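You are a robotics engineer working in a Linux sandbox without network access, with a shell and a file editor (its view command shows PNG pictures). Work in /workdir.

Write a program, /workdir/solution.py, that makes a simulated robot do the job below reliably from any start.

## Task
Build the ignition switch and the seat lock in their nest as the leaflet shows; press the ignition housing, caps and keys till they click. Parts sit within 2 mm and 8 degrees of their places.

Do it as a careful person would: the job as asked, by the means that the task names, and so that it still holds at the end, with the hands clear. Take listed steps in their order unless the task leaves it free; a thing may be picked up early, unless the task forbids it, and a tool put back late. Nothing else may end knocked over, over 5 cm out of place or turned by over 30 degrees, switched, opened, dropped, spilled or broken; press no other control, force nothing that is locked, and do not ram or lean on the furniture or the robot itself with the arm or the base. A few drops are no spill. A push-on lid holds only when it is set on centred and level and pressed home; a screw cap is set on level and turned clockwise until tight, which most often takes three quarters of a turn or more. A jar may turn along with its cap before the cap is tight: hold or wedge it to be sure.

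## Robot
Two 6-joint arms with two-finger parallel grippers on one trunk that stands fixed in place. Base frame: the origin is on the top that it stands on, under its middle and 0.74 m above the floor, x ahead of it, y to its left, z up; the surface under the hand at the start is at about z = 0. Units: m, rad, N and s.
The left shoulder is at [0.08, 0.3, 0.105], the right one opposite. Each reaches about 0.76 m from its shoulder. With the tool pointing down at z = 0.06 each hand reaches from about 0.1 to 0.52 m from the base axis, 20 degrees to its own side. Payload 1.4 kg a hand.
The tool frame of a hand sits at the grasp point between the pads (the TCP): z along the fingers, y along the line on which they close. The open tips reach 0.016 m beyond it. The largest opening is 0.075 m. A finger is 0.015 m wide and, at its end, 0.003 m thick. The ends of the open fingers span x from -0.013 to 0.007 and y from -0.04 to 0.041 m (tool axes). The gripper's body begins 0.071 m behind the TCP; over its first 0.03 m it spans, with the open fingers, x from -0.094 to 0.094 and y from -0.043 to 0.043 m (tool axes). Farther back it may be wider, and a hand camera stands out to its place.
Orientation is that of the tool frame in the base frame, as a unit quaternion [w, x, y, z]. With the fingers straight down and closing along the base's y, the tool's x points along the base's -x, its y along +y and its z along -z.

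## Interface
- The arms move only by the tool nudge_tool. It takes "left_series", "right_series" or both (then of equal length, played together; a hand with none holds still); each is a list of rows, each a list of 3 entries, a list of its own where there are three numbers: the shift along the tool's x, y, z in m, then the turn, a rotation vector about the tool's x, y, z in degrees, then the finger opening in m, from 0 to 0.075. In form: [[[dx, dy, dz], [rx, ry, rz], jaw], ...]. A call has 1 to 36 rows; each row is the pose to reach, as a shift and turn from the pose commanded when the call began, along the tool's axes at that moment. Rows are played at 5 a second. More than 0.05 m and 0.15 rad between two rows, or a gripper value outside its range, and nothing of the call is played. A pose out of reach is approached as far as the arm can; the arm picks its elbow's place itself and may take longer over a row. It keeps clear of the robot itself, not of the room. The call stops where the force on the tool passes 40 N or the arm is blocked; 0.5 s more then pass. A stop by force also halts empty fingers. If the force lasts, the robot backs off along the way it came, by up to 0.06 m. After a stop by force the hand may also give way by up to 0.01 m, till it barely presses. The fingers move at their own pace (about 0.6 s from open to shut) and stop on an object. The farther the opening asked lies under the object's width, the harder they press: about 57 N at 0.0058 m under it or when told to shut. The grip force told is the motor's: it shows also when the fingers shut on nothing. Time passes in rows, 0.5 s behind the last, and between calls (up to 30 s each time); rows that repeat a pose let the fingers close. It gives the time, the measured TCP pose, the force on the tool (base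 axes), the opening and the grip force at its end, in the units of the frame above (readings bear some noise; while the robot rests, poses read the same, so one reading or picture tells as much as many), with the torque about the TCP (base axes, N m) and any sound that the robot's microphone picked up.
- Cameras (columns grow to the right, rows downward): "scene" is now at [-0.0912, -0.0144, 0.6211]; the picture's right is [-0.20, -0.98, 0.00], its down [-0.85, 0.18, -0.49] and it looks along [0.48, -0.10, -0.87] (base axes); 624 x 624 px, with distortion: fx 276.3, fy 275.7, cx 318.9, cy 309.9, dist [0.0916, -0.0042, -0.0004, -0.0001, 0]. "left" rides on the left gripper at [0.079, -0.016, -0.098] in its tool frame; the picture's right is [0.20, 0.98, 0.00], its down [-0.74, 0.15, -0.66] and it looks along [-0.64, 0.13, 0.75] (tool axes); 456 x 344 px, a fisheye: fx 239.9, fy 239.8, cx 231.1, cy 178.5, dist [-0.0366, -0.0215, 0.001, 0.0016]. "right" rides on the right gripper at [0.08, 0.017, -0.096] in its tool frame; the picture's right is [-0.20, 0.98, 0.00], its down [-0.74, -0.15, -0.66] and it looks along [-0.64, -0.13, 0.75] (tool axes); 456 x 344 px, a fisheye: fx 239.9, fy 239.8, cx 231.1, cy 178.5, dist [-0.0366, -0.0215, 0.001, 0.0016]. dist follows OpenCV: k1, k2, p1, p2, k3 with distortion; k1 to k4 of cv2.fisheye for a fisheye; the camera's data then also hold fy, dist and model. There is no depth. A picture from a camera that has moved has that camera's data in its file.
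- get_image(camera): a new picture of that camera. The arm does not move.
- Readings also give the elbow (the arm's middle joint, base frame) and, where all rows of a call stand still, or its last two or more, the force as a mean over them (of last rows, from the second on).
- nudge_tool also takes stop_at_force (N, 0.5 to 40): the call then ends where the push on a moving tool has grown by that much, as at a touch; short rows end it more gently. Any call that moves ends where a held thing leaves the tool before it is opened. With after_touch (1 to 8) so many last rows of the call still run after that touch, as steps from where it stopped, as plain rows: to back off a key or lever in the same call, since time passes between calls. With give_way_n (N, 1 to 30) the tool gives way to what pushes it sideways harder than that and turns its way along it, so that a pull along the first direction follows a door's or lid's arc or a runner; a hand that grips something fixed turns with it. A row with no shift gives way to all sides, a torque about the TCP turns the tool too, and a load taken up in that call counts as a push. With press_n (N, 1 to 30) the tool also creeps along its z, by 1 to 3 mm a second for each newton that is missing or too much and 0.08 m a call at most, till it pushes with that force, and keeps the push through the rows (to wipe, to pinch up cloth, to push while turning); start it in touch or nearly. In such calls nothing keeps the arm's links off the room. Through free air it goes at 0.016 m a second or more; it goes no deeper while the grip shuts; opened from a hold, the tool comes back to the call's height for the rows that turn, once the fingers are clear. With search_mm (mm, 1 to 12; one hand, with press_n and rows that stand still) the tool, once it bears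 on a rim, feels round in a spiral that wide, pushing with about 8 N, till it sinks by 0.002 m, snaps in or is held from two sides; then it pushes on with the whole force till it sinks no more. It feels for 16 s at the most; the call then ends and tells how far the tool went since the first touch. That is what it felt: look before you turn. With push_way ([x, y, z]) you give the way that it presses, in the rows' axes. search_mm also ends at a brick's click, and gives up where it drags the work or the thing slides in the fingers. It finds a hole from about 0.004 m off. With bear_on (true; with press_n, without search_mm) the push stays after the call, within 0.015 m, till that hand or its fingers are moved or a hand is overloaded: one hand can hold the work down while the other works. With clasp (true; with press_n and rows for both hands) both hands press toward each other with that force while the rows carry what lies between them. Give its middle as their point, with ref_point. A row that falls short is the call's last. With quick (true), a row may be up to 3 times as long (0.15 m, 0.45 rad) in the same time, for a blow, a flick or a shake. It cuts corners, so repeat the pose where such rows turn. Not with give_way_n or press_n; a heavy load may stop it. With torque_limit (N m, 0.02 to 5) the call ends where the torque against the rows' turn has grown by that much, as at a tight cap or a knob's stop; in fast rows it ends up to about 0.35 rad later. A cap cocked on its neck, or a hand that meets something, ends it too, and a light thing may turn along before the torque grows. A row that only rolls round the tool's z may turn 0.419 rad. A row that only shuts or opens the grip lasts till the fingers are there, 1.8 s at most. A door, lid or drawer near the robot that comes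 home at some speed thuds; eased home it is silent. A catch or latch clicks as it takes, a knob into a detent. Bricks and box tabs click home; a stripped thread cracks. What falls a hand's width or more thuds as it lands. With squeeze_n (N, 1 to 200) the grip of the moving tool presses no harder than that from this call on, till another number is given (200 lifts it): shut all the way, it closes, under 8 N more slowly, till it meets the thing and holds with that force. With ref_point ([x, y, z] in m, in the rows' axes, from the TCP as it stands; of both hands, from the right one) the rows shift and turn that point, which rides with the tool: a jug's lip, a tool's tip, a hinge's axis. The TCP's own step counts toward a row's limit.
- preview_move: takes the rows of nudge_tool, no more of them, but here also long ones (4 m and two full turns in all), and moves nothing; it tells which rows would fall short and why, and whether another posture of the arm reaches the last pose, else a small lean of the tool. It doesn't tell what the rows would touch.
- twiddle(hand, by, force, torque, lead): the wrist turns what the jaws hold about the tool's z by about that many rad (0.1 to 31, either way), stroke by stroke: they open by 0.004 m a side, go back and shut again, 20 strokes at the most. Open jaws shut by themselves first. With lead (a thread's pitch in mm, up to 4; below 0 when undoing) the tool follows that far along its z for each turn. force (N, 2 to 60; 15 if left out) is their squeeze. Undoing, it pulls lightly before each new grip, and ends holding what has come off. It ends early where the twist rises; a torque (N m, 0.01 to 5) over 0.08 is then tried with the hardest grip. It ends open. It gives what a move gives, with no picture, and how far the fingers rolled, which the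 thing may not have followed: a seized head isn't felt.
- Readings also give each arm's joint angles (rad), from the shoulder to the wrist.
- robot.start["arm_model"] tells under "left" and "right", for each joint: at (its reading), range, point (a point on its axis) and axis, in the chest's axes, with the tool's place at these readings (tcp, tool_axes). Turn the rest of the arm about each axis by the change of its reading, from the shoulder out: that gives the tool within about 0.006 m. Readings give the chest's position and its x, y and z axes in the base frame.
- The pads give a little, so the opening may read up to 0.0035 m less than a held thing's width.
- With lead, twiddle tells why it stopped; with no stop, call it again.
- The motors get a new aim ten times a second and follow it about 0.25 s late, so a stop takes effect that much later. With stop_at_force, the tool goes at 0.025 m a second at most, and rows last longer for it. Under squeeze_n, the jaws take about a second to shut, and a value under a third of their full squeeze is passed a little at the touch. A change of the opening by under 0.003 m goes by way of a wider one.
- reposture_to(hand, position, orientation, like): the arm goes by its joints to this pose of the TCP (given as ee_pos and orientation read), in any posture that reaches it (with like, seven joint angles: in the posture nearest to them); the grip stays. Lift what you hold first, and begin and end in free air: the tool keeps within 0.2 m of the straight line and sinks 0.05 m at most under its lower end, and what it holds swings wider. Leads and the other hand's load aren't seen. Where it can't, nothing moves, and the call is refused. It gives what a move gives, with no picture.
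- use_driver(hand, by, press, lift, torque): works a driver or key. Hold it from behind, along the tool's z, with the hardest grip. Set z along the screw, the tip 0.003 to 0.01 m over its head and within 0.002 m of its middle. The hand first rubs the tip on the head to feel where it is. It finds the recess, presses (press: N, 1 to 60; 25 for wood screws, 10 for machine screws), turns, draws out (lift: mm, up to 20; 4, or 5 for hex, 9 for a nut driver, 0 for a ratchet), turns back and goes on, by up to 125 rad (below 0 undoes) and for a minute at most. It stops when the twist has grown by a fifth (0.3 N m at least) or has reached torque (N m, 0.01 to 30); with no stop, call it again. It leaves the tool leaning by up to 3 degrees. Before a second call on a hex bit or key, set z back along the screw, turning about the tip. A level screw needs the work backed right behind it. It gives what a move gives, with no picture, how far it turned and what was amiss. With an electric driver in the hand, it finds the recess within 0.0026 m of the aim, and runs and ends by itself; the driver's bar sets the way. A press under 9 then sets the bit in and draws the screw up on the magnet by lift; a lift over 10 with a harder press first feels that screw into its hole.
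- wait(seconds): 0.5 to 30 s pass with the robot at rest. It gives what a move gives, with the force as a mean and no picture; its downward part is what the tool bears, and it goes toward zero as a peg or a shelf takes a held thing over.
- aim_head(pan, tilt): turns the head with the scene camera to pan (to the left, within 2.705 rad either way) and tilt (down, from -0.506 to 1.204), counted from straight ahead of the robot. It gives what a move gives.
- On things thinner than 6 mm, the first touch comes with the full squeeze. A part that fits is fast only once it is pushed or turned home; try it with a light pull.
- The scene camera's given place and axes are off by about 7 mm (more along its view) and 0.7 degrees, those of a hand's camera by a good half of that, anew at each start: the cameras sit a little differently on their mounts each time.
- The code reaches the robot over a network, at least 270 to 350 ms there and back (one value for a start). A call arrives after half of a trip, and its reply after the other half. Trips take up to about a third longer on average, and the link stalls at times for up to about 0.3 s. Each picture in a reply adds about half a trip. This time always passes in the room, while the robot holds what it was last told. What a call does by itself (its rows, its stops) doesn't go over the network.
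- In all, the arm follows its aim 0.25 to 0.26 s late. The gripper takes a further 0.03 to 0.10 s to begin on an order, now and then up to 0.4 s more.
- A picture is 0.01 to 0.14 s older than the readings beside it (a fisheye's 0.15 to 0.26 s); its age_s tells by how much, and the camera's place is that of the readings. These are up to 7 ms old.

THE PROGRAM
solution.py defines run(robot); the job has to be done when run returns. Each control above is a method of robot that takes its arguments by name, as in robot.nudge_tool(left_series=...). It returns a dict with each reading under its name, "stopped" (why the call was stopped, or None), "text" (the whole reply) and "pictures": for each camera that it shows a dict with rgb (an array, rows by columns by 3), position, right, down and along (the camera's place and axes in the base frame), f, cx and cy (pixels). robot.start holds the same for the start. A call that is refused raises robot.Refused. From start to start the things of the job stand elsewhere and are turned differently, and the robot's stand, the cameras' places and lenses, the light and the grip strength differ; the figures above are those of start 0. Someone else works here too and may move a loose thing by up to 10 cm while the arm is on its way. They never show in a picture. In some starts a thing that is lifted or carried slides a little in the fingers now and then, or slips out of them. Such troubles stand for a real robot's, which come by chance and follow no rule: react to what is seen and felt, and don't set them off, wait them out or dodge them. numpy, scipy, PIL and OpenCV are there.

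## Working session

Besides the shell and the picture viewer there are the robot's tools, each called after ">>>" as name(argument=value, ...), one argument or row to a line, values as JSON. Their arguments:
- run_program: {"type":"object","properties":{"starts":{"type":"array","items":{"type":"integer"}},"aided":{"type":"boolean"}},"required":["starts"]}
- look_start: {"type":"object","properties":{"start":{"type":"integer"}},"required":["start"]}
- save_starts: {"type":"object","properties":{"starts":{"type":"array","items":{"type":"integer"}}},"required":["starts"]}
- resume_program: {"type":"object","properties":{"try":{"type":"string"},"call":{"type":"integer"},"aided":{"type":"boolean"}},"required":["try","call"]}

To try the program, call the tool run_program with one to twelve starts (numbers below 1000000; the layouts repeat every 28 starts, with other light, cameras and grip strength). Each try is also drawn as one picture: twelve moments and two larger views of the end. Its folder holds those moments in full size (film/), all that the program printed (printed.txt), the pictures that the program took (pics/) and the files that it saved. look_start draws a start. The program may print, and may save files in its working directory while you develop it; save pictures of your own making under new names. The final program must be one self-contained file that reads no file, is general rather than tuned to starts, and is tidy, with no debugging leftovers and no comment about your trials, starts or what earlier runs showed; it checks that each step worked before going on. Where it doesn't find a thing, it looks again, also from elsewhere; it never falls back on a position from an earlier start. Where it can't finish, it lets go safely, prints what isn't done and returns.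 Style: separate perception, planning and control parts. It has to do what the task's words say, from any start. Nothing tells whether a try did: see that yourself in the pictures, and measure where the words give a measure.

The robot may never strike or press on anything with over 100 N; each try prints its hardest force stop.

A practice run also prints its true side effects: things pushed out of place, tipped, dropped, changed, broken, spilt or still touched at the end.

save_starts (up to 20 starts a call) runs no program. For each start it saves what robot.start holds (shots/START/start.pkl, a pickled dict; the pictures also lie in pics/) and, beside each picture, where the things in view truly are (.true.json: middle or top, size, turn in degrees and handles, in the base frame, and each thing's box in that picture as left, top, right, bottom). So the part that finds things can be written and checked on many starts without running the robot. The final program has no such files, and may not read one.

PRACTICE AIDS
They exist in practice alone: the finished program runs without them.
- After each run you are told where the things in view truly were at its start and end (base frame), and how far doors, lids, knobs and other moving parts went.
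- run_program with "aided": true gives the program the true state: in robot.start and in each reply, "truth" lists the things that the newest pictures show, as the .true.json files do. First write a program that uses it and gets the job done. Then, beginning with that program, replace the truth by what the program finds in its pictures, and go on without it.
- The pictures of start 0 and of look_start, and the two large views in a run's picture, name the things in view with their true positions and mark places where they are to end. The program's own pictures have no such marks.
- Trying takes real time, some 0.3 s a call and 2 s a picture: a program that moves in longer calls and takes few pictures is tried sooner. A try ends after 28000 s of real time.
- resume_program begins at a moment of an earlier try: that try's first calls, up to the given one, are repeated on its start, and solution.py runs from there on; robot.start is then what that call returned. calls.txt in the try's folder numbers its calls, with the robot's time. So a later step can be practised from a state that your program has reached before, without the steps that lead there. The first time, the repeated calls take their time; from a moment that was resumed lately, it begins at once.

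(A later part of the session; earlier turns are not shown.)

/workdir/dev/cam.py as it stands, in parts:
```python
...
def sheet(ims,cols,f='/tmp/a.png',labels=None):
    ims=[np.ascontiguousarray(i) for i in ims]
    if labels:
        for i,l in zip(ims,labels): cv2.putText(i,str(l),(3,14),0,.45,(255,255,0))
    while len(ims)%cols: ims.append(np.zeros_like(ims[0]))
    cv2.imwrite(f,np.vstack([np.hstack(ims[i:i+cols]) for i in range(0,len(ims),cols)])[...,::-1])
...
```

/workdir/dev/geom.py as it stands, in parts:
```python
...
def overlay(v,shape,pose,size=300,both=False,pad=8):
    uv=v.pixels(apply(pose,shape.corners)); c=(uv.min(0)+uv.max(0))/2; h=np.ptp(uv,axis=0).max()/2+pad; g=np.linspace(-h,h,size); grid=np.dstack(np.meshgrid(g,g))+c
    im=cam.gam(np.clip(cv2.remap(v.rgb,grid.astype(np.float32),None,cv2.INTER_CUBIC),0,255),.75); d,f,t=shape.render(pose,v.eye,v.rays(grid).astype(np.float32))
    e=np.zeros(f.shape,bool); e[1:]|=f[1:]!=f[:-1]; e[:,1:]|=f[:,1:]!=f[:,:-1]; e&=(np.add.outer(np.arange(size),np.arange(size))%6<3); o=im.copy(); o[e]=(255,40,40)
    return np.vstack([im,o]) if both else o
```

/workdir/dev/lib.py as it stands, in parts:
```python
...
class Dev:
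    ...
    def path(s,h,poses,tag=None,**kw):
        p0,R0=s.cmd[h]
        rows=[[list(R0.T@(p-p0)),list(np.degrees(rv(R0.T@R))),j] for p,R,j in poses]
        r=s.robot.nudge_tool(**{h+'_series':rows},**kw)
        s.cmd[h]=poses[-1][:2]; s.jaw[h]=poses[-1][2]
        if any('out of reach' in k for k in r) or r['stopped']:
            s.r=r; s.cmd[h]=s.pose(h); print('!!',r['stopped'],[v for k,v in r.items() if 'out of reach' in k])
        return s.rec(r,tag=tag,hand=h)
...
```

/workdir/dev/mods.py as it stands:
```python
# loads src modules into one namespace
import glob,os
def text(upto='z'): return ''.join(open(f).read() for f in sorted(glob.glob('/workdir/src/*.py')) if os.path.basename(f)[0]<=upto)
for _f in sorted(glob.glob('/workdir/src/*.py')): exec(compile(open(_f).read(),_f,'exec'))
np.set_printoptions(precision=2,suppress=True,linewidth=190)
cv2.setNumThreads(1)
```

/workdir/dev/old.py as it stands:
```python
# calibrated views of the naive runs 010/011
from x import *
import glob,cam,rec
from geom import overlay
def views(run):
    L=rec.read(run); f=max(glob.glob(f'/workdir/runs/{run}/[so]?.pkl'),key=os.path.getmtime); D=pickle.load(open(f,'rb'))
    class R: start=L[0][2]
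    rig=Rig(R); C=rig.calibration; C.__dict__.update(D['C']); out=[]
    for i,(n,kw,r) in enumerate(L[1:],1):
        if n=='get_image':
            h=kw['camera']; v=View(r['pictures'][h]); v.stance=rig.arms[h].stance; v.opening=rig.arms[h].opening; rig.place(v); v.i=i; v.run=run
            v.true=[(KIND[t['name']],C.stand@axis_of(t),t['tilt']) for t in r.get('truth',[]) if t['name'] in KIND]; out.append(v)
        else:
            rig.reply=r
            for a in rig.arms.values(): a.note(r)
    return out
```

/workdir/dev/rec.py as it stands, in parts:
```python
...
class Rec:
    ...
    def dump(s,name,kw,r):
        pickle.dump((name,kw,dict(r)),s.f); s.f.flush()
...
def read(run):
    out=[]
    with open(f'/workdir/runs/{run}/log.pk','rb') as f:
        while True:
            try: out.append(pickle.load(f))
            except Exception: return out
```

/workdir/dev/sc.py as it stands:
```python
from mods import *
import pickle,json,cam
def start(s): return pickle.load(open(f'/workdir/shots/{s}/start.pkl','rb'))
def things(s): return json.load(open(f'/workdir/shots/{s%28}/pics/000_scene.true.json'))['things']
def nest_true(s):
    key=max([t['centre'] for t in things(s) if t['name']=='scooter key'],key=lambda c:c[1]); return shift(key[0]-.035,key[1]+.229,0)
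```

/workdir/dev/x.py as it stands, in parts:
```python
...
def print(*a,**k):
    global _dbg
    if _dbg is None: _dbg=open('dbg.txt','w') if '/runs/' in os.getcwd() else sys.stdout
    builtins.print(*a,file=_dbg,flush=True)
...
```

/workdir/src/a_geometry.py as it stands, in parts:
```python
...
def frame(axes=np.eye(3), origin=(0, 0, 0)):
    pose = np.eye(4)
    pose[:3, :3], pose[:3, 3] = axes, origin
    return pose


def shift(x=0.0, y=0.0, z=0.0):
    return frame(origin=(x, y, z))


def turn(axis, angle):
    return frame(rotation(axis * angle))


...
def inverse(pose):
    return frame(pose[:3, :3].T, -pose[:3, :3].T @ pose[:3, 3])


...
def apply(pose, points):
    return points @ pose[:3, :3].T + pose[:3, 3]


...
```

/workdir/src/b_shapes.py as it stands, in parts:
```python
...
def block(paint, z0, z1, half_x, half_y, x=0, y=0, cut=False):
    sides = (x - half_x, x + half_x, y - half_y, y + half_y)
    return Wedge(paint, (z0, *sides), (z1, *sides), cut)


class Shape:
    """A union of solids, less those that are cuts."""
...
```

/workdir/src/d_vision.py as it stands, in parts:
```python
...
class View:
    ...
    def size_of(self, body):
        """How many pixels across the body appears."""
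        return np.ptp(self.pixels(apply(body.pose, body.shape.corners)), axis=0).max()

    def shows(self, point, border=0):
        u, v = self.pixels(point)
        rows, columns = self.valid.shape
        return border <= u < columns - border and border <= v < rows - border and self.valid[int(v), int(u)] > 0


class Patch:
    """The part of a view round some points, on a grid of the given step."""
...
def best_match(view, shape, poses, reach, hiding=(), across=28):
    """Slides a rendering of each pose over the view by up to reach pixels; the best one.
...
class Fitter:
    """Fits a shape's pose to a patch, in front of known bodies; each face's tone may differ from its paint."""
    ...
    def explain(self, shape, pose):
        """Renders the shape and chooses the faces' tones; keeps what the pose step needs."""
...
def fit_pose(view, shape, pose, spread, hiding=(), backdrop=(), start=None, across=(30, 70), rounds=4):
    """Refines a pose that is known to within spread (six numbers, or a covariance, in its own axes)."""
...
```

View /tmp/a.png

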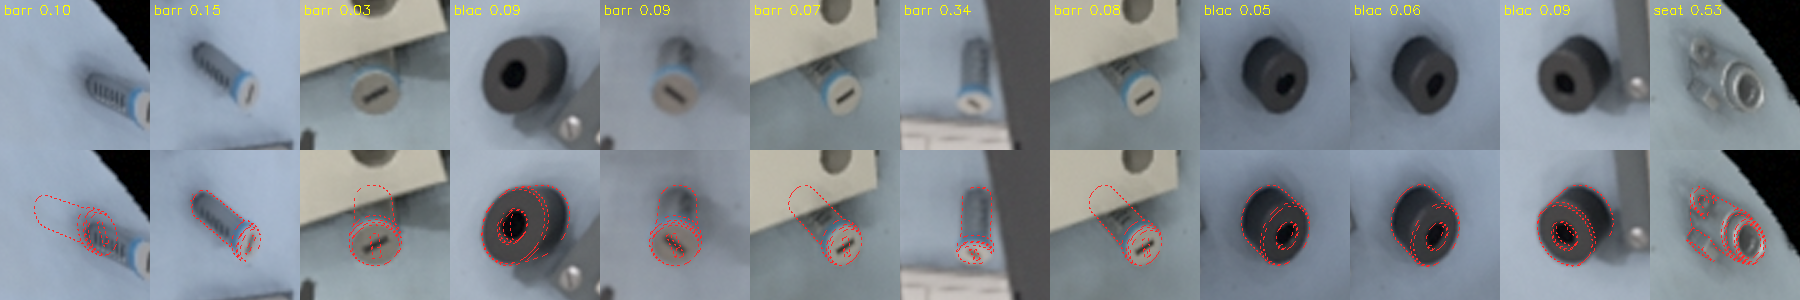

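```bash
cd /workdir/dev; cat > s3.py <<'E'
from old import *
import sc,collections
KINDS6={'contact block':12,'ignition housing':6,'seat housing':12,'barrel':1,'black cap':1,'silver cap':1}
def level(v,sh,p,z=0): c=apply(p,sh.middle)-v.eye; return frame(origin=c*(z-p[2,3])/c[2])@p
rng=np.random.default_rng(0); R=[]
for run in sorted(os.path.basename(r) for r in glob.glob('/workdir/runs/01[01]*')):
    seen={}; s=int(run.split('start')[1]); L=[t for t in sc.things(s) if t['name']=='leaflet'][0]
    fix=[Body(SHAPES['nest'],np.eye(4)),Body(SHAPES['full key holder'],shift(.035,-.251)),Body(SHAPES['barrel stand'],shift(.077,.256)),Body(Shape([block(LABEL,0,14,97,212,x=90)]),inverse(sc.nest_true(s))@shift(*L['centre'][:2])@turn(Z,(L['yaw']+90)*DEG)@shift(x=-.09))]
    for v in views(run):
        for k,T,t in v.true:
            d=np.linalg.norm(T[:3,3]-v.eye); key=(k,round(T[0,3],2))
            if k=='key' or t or T[2,3]>.002 or not .15<d<.33 or not v.shows(T[:3,3]+[0,0,.02],50) or seen.get(key,0)>=3: continue
            if Patch(v,apply(T,SHAPES[k].corners),0,1,v.fingers).valid.mean()<.9: continue
            seen[key]=seen.get(key,0)+1; p0=shift(*(T[:2,3]+rng.normal(0,.006,2))); out={}; hide=v.fingers+fix+[Body(SHAPES[a],b) for a,b,_ in v.true if b is not T and a!='key']
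            for n,c in KINDS6.items():
                sh=SHAPES[n]; m=best_match(v,sh,[p0@turn(Z,i*np.pi/6) for i in range(c)],.022*240/d,hide)
                f=fit_pose(v,sh,level(v,sh,m.pose),[.004,.004,.002,.01,.01,1e-4 if 'cap' in n else .3],hide,across=(30,60))
                m2=best_match(v,sh,[f.pose],1.5,hide,across=v.size_of(Body(sh,f.pose))/max(.8,240*MM/d))
                out[n]=[m.score,f.likeness,m2.score,0,f.visible,f.pose]
            step=max(.7,MM*240/d); F=Fitter(Patch(v,np.vstack([apply(o[-1],SHAPES[n].corners) for n,o in out.items()]),7*step,step,hide)); tot=(F.actual**2).sum()
            for n,o in out.items(): F.explain(SHAPES[n],o[-1]); o[3]=((F.actual[F.used]**2).sum()-(F.residual**2).sum()-(F.repaint**2).sum()*F.CORRELATION*(F.NOISE/F.PAINT_SPREAD)**2)/tot
            R.append((run,v.i,k,d,T,out,overlay(v,SHAPES[k],out[k][-1],150,True,pad=14)))
pickle.dump(R,open('/tmp/cls.pkl','wb'))
for name,w in dict(like=(0,1,0,0),gain=(0,0,0,1),lg=(0,.5,0,.5),lm=(0,.5,.5,0),all=(0,.4,.2,.4),all2=(0,.5,.2,.3)).items():
    c=collections.Counter(); mar=[]; f=lambda o:np.dot(o[:4],w)
    for run,i,k,d,T,out,_ in R:
        b=max(out,key=lambda n:f(out[n])); mar.append(f(out[k])-max(f(out[n]) for n in out if n!=k))
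        if b!=k: c[k[:6],b[:6]]+=1
    builtins.print(name,dict(c),np.percentile(mar,[0,2,10,50]).round(2),np.percentile([f(r[5][r[2]]) for r in R],[0,2,10,50]).round(2))
o=np.argsort(mar)[:12]; cam.sheet([R[i][-1] for i in o],12,labels=['%s %.2f v%.1f'%(R[i][2][:4],mar[i],R[i][5][R[i][2]][4]) for i in o])
E
OMP_NUM_THREADS=1 timeout 570 python s3.py
```

```text
like {('silver', 'barrel'): 4, ('black ', 'contac'): 3, ('silver', 'igniti'): 1} [-0.17 -0.09  0.03  0.17] [0.51 0.55 0.68 0.81]
gain {('silver', 'barrel'): 1, ('silver', 'seat h'): 1, ('silver', 'contac'): 1, ('black ', 'contac'): 4} [-0.08 -0.05  0.04  0.17] [0.28 0.4  0.51 0.7 ]
lg {('silver', 'barrel'): 2, ('silver', 'seat h'): 1, ('black ', 'contac'): 3, ('silver', 'igniti'): 1} [-0.12 -0.05  0.06  0.18] [0.48 0.53 0.6  0.74]
lm {('seat h', 'silver'): 1, ('silver', 'contac'): 3} [-0.05 -0.01  0.09  0.23] [0.5  0.55 0.6  0.75]
all {('silver', 'barrel'): 1} [-0.05  0.01  0.07  0.2 ] [0.48 0.54 0.59 0.73]
all2 {('silver', 'barrel'): 1} [-0.07  0.01  0.08  0.2 ] [0.49 0.56 0.61 0.74]
```

View /tmp/a.png

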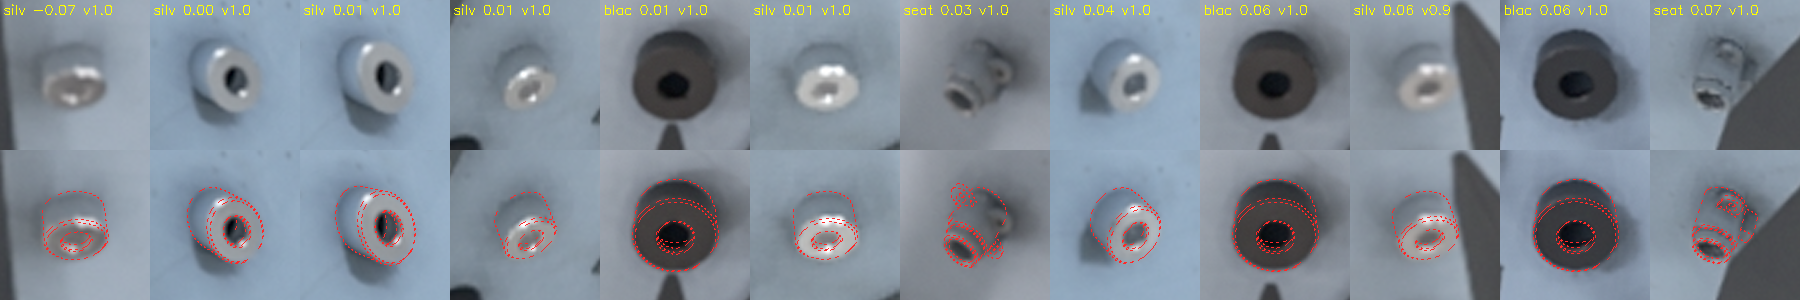

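```bash
cd /workdir
cd dev; python - <<'E'
import rec,glob,os,re,collections
c=collections.Counter()
known=('stopped','text','clock','pictures','truth','chest','head pan','taken','_ee_pos','_orientation','_force','_wrist_torque','_opening','_joint angles','_elbow','_mean force')
for run in sorted(os.path.basename(r) for r in glob.glob('/workdir/runs/0[01][019]_*')):
    if not os.path.exists(f'/workdir/runs/{run}/log.pk'): continue
    for n,kw,r in rec.read(run)[1:]:
        if r['stopped']: c['STOP '+re.sub(r'[-\d.]+','#',r['stopped'])[:150]]+=1
        for k,v in r.items():
            if not any(w in k for w in known): c[re.sub('left|right','H',k)+': '+re.sub(r'[-\d.]+','#',str(v))[:130]]+=1
for k,v in c.most_common(24): print(v,k)
E
```

```text
838 H joints allow a turn about the tool's z of: [#, #]
292 stops so far: #, the hardest at # N
33 the H tool went since the first touch: [#, #, #]
12 heard: snap
10 STOP stopped in row # (right hand): it sank and bears again, or is held from two sides; the commanded pose is now the measured one
5 H hand out of reach, approached as far as the arm can: row # (row #: the arm would meet the other arm; short by # m and # rad)
4 H hand out of reach, approached as far as the arm can: row # (row #: the arm would meet the robot's body; short by # m and # rad)
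3 every row is in reach: 
3 STOP stopped in row # (left hand): the held thing left the tool; the commanded pose is now the measured one
3 STOP stopped in row # (left hand): it sank and bears again, or is held from two sides; the commanded pose is now the measured one
2 STOP stopped in row # (left hand): the force on the tool passed its limit at # N (the readings are from after the stop); the commanded pose is now the meas
2 heard: pop
1 heard: thud
1 STOP stopped in row # (right hand): the force on the tool passed its limit at # N (the readings are from after the stop); the commanded pose is now the mea
```

```bash
cd /workdir; ls -la src dev; wc -l src/*.py; cat src/a_geometry.py src/b_shapes.py src/c_models.py
```

```text
dev:
total 604
drwxr-xr-x 3 agent agent   4096 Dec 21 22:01 .
drwxr-xr-x 8 agent agent   4096 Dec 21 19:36 ..
drwxr-xr-x 2 agent agent   4096 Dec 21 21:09 __pycache__
-rw-r--r-- 1 agent agent    556 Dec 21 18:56 a1.py
-rw-r--r-- 1 agent agent   2350 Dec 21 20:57 ba.py
-rw-r--r-- 1 agent agent   2293 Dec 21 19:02 cam.py
-rw-r--r-- 1 agent agent   7221 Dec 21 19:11 core0.py
-rw-r--r-- 1 agent agent    824 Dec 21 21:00 feas.py
-rw-r--r-- 1 agent agent   2691 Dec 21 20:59 geom.json
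-rw-r--r-- 1 agent agent   7191 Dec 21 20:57 geom.py
-rw-r--r-- 1 agent agent   1236 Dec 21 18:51 k0.py
-rw-r--r-- 1 agent agent    852 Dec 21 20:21 k4.py
-rw-r--r-- 1 agent agent   1734 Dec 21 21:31 k5.py
-rw-r--r-- 1 agent agent   1095 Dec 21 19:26 kin1.py
-rw-r--r-- 1 agent agent   3051 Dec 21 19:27 kin2.py
-rw-r--r-- 1 agent agent    891 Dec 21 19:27 kin3.py
-rw-r--r-- 1 agent agent   1209 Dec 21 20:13 lay.py
-rw-r--r-- 1 agent agent   3980 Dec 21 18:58 lib.py
-rw-r--r-- 1 agent agent    358 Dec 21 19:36 mods.py
-rw-r--r-- 1 agent agent   2881 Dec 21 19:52 mounts.pkl
-rw-r--r-- 1 agent agent   4901 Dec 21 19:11 nestba.py
-rw-r--r-- 1 agent agent   2199 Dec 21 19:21 nestfit.py
-rw-r--r-- 1 agent agent 262597 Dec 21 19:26 nestfits.pkl
-rw-r--r-- 1 agent agent 153382 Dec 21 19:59 nestfits2.pkl
-rw-r--r-- 1 agent agent    788 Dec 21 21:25 old.py
-rw-r--r-- 1 agent agent   1099 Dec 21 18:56 plot.py
-rw-r--r-- 1 agent agent   1204 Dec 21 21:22 rec.py
-rw-r--r-- 1 agent agent   1282 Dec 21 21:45 s1.py
-rw-r--r-- 1 agent agent   1858 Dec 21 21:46 s2.py
-rw-r--r-- 1 agent agent   2806 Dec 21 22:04 s3.py
-rw-r--r-- 1 agent agent   1379 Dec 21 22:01 s4.py
-rw-r--r-- 1 agent agent    369 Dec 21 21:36 sc.py
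-rw-r--r-- 1 agent agent    579 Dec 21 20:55 show.py
-rw-r--r-- 1 agent agent    779 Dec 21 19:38 t1.py
-rw-r--r-- 1 agent agent   1483 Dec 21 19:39 t2.py
-rw-r--r-- 1 agent agent   2673 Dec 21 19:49 t3.py
-rw-r--r-- 1 agent agent    639 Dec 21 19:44 t4.py
-rw-r--r-- 1 agent agent   3304 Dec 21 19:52 t5.py
-rw-r--r-- 1 agent agent   2618 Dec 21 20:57 t6.py
-rw-r--r-- 1 agent agent    996 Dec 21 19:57 t7.py
-rw-r--r-- 1 agent agent    558 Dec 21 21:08 t8.py
-rw-r--r-- 1 agent agent    946 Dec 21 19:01 v1.py
-rw-r--r-- 1 agent agent    593 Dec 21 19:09 v2.py
-rw-r--r-- 1 agent agent    850 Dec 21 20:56 v3.py
-rw-r--r-- 1 agent agent   9978 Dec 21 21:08 x.py

src:
total 72
drwxr-xr-x 2 agent agent  4096 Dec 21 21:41 .
drwxr-xr-x 8 agent agent  4096 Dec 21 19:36 ..
-rw-r--r-- 1 agent agent  3154 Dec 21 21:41 a_geometry.py
-rw-r--r-- 1 agent agent  7883 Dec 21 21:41 b_shapes.py
-rw-r--r-- 1 agent agent  4954 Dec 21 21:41 c_models.py
-rw-r--r-- 1 agent agent 12653 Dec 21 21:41 d_vision.py
-rw-r--r-- 1 agent agent 11332 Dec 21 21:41 e_kinematics.py
-rw-r--r-- 1 agent agent  5471 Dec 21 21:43 f_survey.py
-rw-r--r-- 1 agent agent  7393 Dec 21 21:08 g_control.py
  113 src/a_geometry.py
  158 src/b_shapes.py
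   96 src/c_models.py
  239 src/d_vision.py
  211 src/e_kinematics.py
  104 src/f_survey.py
  155 src/g_control.py
 1076 total
"""Builds the scooter's ignition switch and seat lock in their nest.

Lengths are in metres (the drawings of the parts in millimetres), angles in radians.
A pose is a 4 x 4 matrix.  The world frame is that of the nest: its origin lies on the
table under the nest's middle, x points away from the robot and z up.
"""
from collections import namedtuple
from itertools import product

import cv2
import numpy as np
from scipy.spatial.transform import Rotation

MM = 1e-3
DEG = np.pi / 180
X, Y, Z = np.eye(3)
HANDS = ("left", "right")
WIDE_OPEN = 75 * MM


# ======================================================================== geometry

def skew(v):
    return np.array([[0, -v[2], v[1]], [v[2], 0, -v[0]], [-v[1], v[0], 0]])


def rotation(vector):
    return cv2.Rodrigues(np.asarray(vector, float))[0]


def rotvec(matrix):
    return cv2.Rodrigues(np.ascontiguousarray(matrix))[0].ravel()


def rotated(vectors, axis, angles):
    angles = np.asarray(angles)[..., None]
    along = (vectors @ axis)[..., None] * axis
    return along + (vectors - along) * np.cos(angles) + np.cross(axis, vectors) * np.sin(angles)


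def angle_about(axis, a, b):
    return np.arctan2(np.cross(a, b) @ axis, (a * b).sum(-1) - (a @ axis) * (b @ axis))


def frame(axes=np.eye(3), origin=(0, 0, 0)):
    pose = np.eye(4)
    pose[:3, :3], pose[:3, 3] = axes, origin
    return pose


def shift(x=0.0, y=0.0, z=0.0):
    return frame(origin=(x, y, z))


def turn(axis, angle):
    return frame(rotation(axis * angle))


def twist(step):
    """The pose for three shifts and a rotation vector."""
    return frame(rotation(step[3:]), step[:3])


def twist_about(pose, step):
    """The pose shifted, and turned about its own origin, along the outer frame's axes."""
    return frame(rotation(step[3:]) @ pose[:3, :3], pose[:3, 3] + step[:3])


def untwist(pose):
    return np.concatenate([pose[:3, 3], rotvec(pose[:3, :3])])


def inverse(pose):
    return frame(pose[:3, :3].T, -pose[:3, :3].T @ pose[:3, 3])


def adjoint(pose):
    """Carries a small twist from a frame's own axes into those that it is given in."""
    matrix = np.zeros((6, 6))
    matrix[:3, :3] = matrix[3:, 3:] = pose[:3, :3]
    matrix[:3, 3:] = skew(pose[:3, 3]) @ pose[:3, :3]
    return matrix


def between(start, end, length, angle):
    """Poses along the straight way to the end, no farther apart than the length and the angle."""
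    way = np.concatenate([end[:3, 3] - start[:3, 3], rotvec(end[:3, :3] @ start[:3, :3].T)])
    count = int(max(np.linalg.norm(way[:3]) / length, np.linalg.norm(way[3:]) / angle)) + 1
    return [twist_about(start, way * i / count) for i in range(1, count)] + [end]


def apply(pose, points):
    return points @ pose[:3, :3].T + pose[:3, 3]


def unit(vectors):
    return vectors / (np.linalg.norm(vectors, axis=-1, keepdims=True) + 1e-12)


def heading(vector):
    return np.arctan2(vector[1], vector[0])


def wrap(angle, period=2 * np.pi):
    return (angle + period / 2) % period - period / 2


def flat_distance(a, b):
    return np.hypot(a[0, 3] - b[0, 3], a[1, 3] - b[1, 3])


def tilt_of(pose):
    return np.arccos(np.clip(pose[2, 2], -1, 1))


# ======================================================================== perception: solid models

# Brightness and warmth of a material against the mat: on its sides, and facing up.
Paint = namedtuple("Paint", "side up")


class Cone:
    """An upright cone frustum or cylinder; with cut, a hole of that form."""

    def __init__(self, paint, z0, z1, r0, r1=None, x=0, y=0, cut=False):
        r1 = r0 if r1 is None else r1
        self.paint, self.cut = paint, cut
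        self.middle = np.array([x, y]) * MM
        self.ends = (z0 * MM, z1 * MM)
        self.slope = (r1 - r0) / (z1 - z0)
        self.radius = (r0 - self.slope * z0) * MM
        scale = 1 / np.hypot(1, self.slope)
        self.faces = [[0, 0, -self.slope * scale, scale, *self.middle], [0, 0, -1, 0, 0, 0], [0, 0, 1, 0, 0, 0]]
        around = np.arange(12) * np.pi / 6
        self.corners = MM * np.array([[x + r * np.cos(a), y + r * np.sin(a), z]
                                      for r, z in ((r0, z0), (r1, z1)) for a in around])

    def span(self, eye, rays):
        """Where the rays enter and leave, and through which faces."""
        dx, dy, dz = rays
        ox, oy = (float(v) for v in eye[:2] - self.middle)
        radius, growth = float(self.radius + self.slope * eye[2]), self.slope * dz
        a = dx * dx + dy * dy - growth * growth + 1e-9
        mid = (radius * growth - ox * dx - oy * dy) / a
        square = mid * mid - (ox * ox + oy * oy - radius * radius) / a
        half = np.sqrt(np.abs(square))
        enter, leave = mid - half, np.where(square > 0, mid + half, -1)
        if self.slope:
            steep, widening = a < 0, growth > 0
            enter, leave = (np.where(steep, np.where(widening, mid + half, -9), enter),
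                            np.where(steep, np.where(widening, 9, mid - half), leave))
        low, high = (float(z - eye[2]) / dz for z in self.ends)
        first, last = np.minimum(low, high), np.maximum(low, high)
        down = (dz < 0).view(np.int8)
        return (np.maximum(enter, first), np.minimum(leave, last),
                (first > enter) * (1 + down), (last < leave) * (2 - down))

    def contains(self, points):
        z = points[..., 2]
        off_axis = np.linalg.norm(points[..., :2] - self.middle, axis=-1)
        return (z > self.ends[0]) & (z < self.ends[1]) & (off_axis < self.radius + self.slope * z)


class Wedge:
    """The solid between two level rectangles, each (z, least x, most x, least y, most y)."""

    def __init__(self, paint, low, high, cut=False):
        self.paint, self.cut = paint, cut
        low, high = np.array(low) * MM, np.array(high) * MM
        slope = (high - low) / (high[0] - low[0])
        planes = [[0, 0, -1, -low[0]], [0, 0, 1, high[0]]]
        for k, (axis, sign) in enumerate(product((X, Y), (-1, 1)), 1):
            planes.append(sign * np.append(axis - slope[k] * Z, low[k] - slope[k] * low[0]))
        self.planes = np.array(planes)
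        self.faces = [[*unit(plane[:3]), 0, 0, 0] for plane in self.planes]
        self.corners = np.array([[x, y, s[0]] for s in (low, high) for x in s[1:3] for y in s[3:5]])

    def span(self, eye, rays):
        speed = self.planes[:, :3].astype(np.float32) @ rays + 1e-12
        reach = (self.planes[:, 3] - self.planes[:, :3] @ eye).astype(np.float32)[:, None] / speed
        enter, leave = np.where(speed < 0, reach, -9), np.where(speed > 0, reach, 9)
        faces = (leave.argmin(0) if self.cut else enter.argmax(0)).astype(np.int8)
        return enter.max(0), leave.min(0), faces, faces

    def contains(self, points):
        return (points @ self.planes[:, :3].T < self.planes[:, 3]).all(-1)

    def skin(self, spacing):
        """Points all over the faces, no farther apart than the spacing."""
        corners = self.corners.reshape(2, 2, 2, 3)
        counts = [int(np.linalg.norm(np.diff(corners, axis=k), axis=-1).max() / spacing) + 2 for k in range(3)]
        shares = [np.linspace([1, 0], [0, 1], count) for count in counts]
        inner = np.pad(np.ones(np.array(counts) - 2, bool), 1)
        return np.einsum("ai,bj,ck,ijkd->abcd", *shares, corners)[~inner]


def block(paint, z0, z1, half_x, half_y, x=0, y=0, cut=False):
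    sides = (x - half_x, x + half_x, y - half_y, y + half_y)
    return Wedge(paint, (z0, *sides), (z1, *sides), cut)


class Shape:
    """A union of solids, less those that are cuts."""

    def __init__(self, solids):
        self.solids = solids
        self.cut = np.array([s.cut for s in solids])
        self.first_face = np.cumsum([0] + [len(s.faces) for s in solids])
        self.faces = np.array([f for s in solids for f in s.faces], np.float32)
        self.faces[:, :4] *= np.array([1 - 2 * s.cut for s in solids for _ in s.faces])[:, None]
        self.paints = np.array([s.paint for s in solids for _ in s.faces], np.float32)
        self.hulls = [s.corners for s in solids if not s.cut]
        self.corners = np.vstack(self.hulls)
        self.low, self.high = self.corners.min(0), self.corners.max(0)
        self.middle = (self.low + self.high) / 2
        self.bounds = Wedge(None, *([z / MM, *np.c_[self.low, self.high][:2].ravel() / MM * 1.05]
                                    for z in (self.low[2], self.high[2])))

    def contains(self, points):
        """Whether the points lie in the shape or in one of its holes."""
        return np.any([s.contains(points) for s in self.solids if not s.cut], axis=0)

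    def cast(self, eye, rays):
        """For rays (3 x n) from the eye: the distance to the first face, and its number or -1."""
        depth, face = np.full(rays.shape[1], 9, np.float32), np.full(rays.shape[1], -1)
        enter, leave = self.bounds.span(eye, rays)[:2]
        near = np.flatnonzero(enter < leave)
        rays = np.ascontiguousarray(rays[:, near])
        enter, leave, face_in, face_out = (np.array(v) for v in zip(*(s.span(eye, rays) for s in self.solids)))
        cut = self.cut[:, None]
        hits = np.where(cut, leave, enter)
        behind = hits[:, None] + np.float32(2e-6)
        inside = (behind > enter) & (behind < leave)
        real = (enter < leave) & (hits > 0) & inside[:, ~self.cut].any(1) & ~inside[:, self.cut].any(1)
        solid, ray = np.where(real, hits, 9).argmin(0), np.arange(len(near))
        met = real[solid, ray]
        depth[near[met]] = hits[solid, ray][met]
        face[near[met]] = (self.first_face[solid] + np.where(cut, face_out, face_in)[solid, ray])[met]
        return depth, face

    def render(self, pose, eye, rays):
        """Depth, face numbers and expected tones along a grid of rays, all given in the world."""
        eye = apply(inverse(pose), eye)
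        local = pose[:3, :3].T.astype(np.float32) @ rays.reshape(-1, 3).T + 1e-9
        depth, face = self.cast(eye, local)
        met = np.flatnonzero(face >= 0)
        faces, ray = self.faces[face[met]], local[:, met].T
        normal = faces[:, :3].copy()
        normal[:, :2] += faces[:, 3:4] * unit(eye[:2] + ray[:, :2] * depth[met, None] - faces[:, 4:])
        mirrored = ray - 2 * (ray * normal).sum(1, keepdims=True) * normal
        sky = np.clip(0.5 + 1.5 * mirrored @ pose[2, :3], 0, 1)[:, None]
        tones = np.zeros((len(face), 2), np.float32)
        tones[met] = self.paints[face[met], 0] * (1 - sky) + self.paints[face[met], 1] * sky
        grid = rays.shape[:-1]
        return depth.reshape(grid), face.reshape(grid), tones.reshape(*grid, 2)


Body = namedtuple("Body", "shape pose")


def hulls_of(bodies):
    """The corners of all convex pieces of the bodies, in the world."""
    return [apply(body.pose, hull) for body in bodies for hull in body.shape.hulls]


def rod(start, end, radius):
    """The corners of a rod with round ends."""
    ball = radius * unit(np.array([v for v in product((-1, 0, 1), repeat=3) if any(v)], float))
    return np.vstack([start + ball, end + ball])


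BLACK = Paint((-0.21, 0.0), (-0.23, 0.0))
HOLLOW = Paint((-0.24, -0.04), (-0.27, -0.05))
FINGER = Paint((-0.38, 0.0), (-0.41, 0.07))
SLATE = Paint((-0.23, 0.0), (-0.15, 0.09))
CREAM = Paint((0.03, 0.34), (0.41, 0.83))
POCKET = Paint((0.0, 0.3), (-0.13, 0.12))
LABEL = Paint((0.13, 0.44), (0.14, 0.51))
SLOT = Paint((-0.04, 0.22), (0.01, 0.29))
STEEL = Paint((0.0, 0.1), (0.2, 0.35))
ZINC = Paint((0.0, 0.04), (0.1, 0.19))
BORE = Paint((-0.15, 0.0), (-0.2, -0.03))
GLINT = Paint((-0.08, 0.05), (0.28, 0.3))
CHROME = Paint((-0.06, 0.0), (0.02, 0.25))
GREASED = Paint((-0.17, 0.0), (-0.05, 0.34))
BLUE = Paint((-0.15, -0.44), (-0.08, -0.2))


def finger_shape(opening):
    """Both fingers in the tool's frame."""
    # z, the back and the front along x, the inner and the outer face along y
    sections = [(-66, -50, 7.4, 3.1, 24), (-47.3, -47.2, 7.4, 3.1, 21.9), (-7, -23.7, 7, 0.3, 6.4), (16, -4.7, 7, 0, 3)]
    solids = []
    for side in (1, -1):
        levels = [(z, back, front, *sorted(side * (opening / MM / 2 + y) for y in faces))
                  for z, back, front, *faces in sections]
        solids += [Wedge(FINGER, a, b) for a, b in zip(levels, levels[1:])]
    return Shape(solids)


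def nest_shape():
    return Shape([
        block(SLATE, 0, 6.1, 42.2, 88.2), block(CREAM, 6.1, 12, 30, 70),
        block(LABEL, 6.1, 6.25, 4.9, 23.4, x=-36.1, y=32), block(LABEL, 6.1, 6.25, 4.9, 17.2, x=-36.1, y=-42),
        Cone(POCKET, 6.8, 12.01, 15.5, y=32, cut=True), block(POCKET, 6.8, 12.01, 12.3, 6.6, x=-12.3, y=32, cut=True),
        Cone(POCKET, 6.8, 12.01, 11.5, y=-42, cut=True), block(POCKET, 6.8, 12.01, 8.8, 4.6, x=8.8, y=-42, cut=True),
        Cone(STEEL, 12, 29.7, 2.3, y=10), Cone(STEEL, 12, 29.7, 2.3, y=54)])


def rack_solids(height):
    return [block(SLATE, 0, 3, 17.2, 53.1), block(CREAM, 3, height, 17.1, 38.2)]


def bevelled(paint, edge, z0, z1, radius, bevel):
    """A cylinder whose upper edge is broken."""
    return [Cone(paint, z0, z1 - bevel, radius), Cone(edge, z1 - bevel, z1 - 0.02, radius, radius - bevel),
            Cone(paint, z1 - 1, z1, radius - bevel - 0.02)]


def housing_solids(radius, shoulder, neck):
    return bevelled(ZINC, GLINT, 0, shoulder, radius, 0.8) + bevelled(ZINC, GLINT, shoulder, 29, neck, 0.7) + [
        Cone(BORE, 2, 29, 7, cut=True), Cone(GLINT, 27.5, 29.01, 7, 7.75, cut=True)]


def ear_solids(z0, z1, reach, radius, hole):
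    return [block(ZINC, z0, z1 - 0.01, radius, reach)] + [
        solid for y in (-reach, reach)
        for solid in (Cone(ZINC, z0, z1, radius, y=y), Cone(HOLLOW, z0 - 0.1, z1 + 0.1, hole, y=y, cut=True))]


def cap_solids(paint, edge, radius, height, hole):
    return bevelled(paint, edge, 0, height, radius, 0.9) + [
        Cone(HOLLOW, -0.1, height - 3, radius - 2.6, cut=True), Cone(paint, height - 3.1, height, hole, cut=True),
        Cone(edge, height - 0.5, height + 0.01, hole, hole + 0.5, cut=True)]


def key_solids(y=0, foot=0):
    # z, half the width, half the thickness
    blade = (0, 0.8, 1), (4, 3.5, 1), (28.4, 3.5, 1)
    bow = (28.4, 8.2, 2.5), (32.3, 11.1, 2.8), (48.5, 11.1, 2.8), (50.6, 8.6, 2.5)
    solids = []
    for paint, sections in ((STEEL, blade), (BLACK, bow)):
        levels = [(foot + z, -wide, wide, y - thick, y + thick) for z, wide, thick in sections]
        solids += [Wedge(paint, a, b) for a, b in zip(levels, levels[1:])]
    return solids


# Each part stands on z = 0 round its own z axis, and is turned as it is to sit in the nest.
SHAPES = {
    "nest": nest_shape(),
    "key holder": Shape(rack_solids(33.5) + [block(POCKET, 6, 34, 4.3, 1.3, y=y, cut=True) for y in (-21, 21)]),
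    "full key holder": Shape(rack_solids(33.5) + key_solids(-21, 5.7) + key_solids(21, 5.7)),
    "barrel stand": Shape(rack_solids(18.6) + [Cone(POCKET, 3, 19, 6.9, y=y, cut=True) for y in (-21, 21)]),
    "contact block": Shape([Cone(BLACK, 0, 14, 15), block(BLACK, 0, 14.05, 12, 6, x=-12),
                            Cone(CREAM, 14, 19, 10), block(SLOT, 15.5, 20, 2.2, 4.3, cut=True)]),
    "ignition housing": Shape(housing_solids(14.05, 22, 10.7) + ear_solids(0, 5, 22, 7.3, 3.35)),
    "seat housing": Shape(housing_solids(11, 23, 9.25) + ear_solids(9.4, 11.9, 15.4, 5.35, 2.6)
                          + [block(ZINC, 0, 12.2, 4.5, 4, x=12.5)]),
    "barrel": Shape([block(GREASED, 0, 3, 1.5, 4), Cone(GREASED, 3, 29.4, 6.2), Cone(BLUE, 29.4, 32.4, 7.5),
                     Cone(GREASED, 32.4, 34, 6.7), block(HOLLOW, 28, 35, 4, 1.27, cut=True)]),
    "black cap": Shape(cap_solids(BLACK, BLACK, 14.1, 16, 5.85)),
    "silver cap": Shape(cap_solids(CHROME, GLINT, 12.1, 15, 5.45)),
    "key": Shape(key_solids()),
    "leaflet": Shape([block(LABEL, 0, 13.5 * step, 97 - 3.9 * step, 212, x=90 + 3.9 * step) for step in range(1, 21)]),
    "gripper": Shape([block(FINGER, -101, -71, 47, 65, x=-47), block(FINGER, -125, -71, 50, 43, x=50),
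                      block(FINGER, -250, -101, 45, 45, x=-44)]),
}
```

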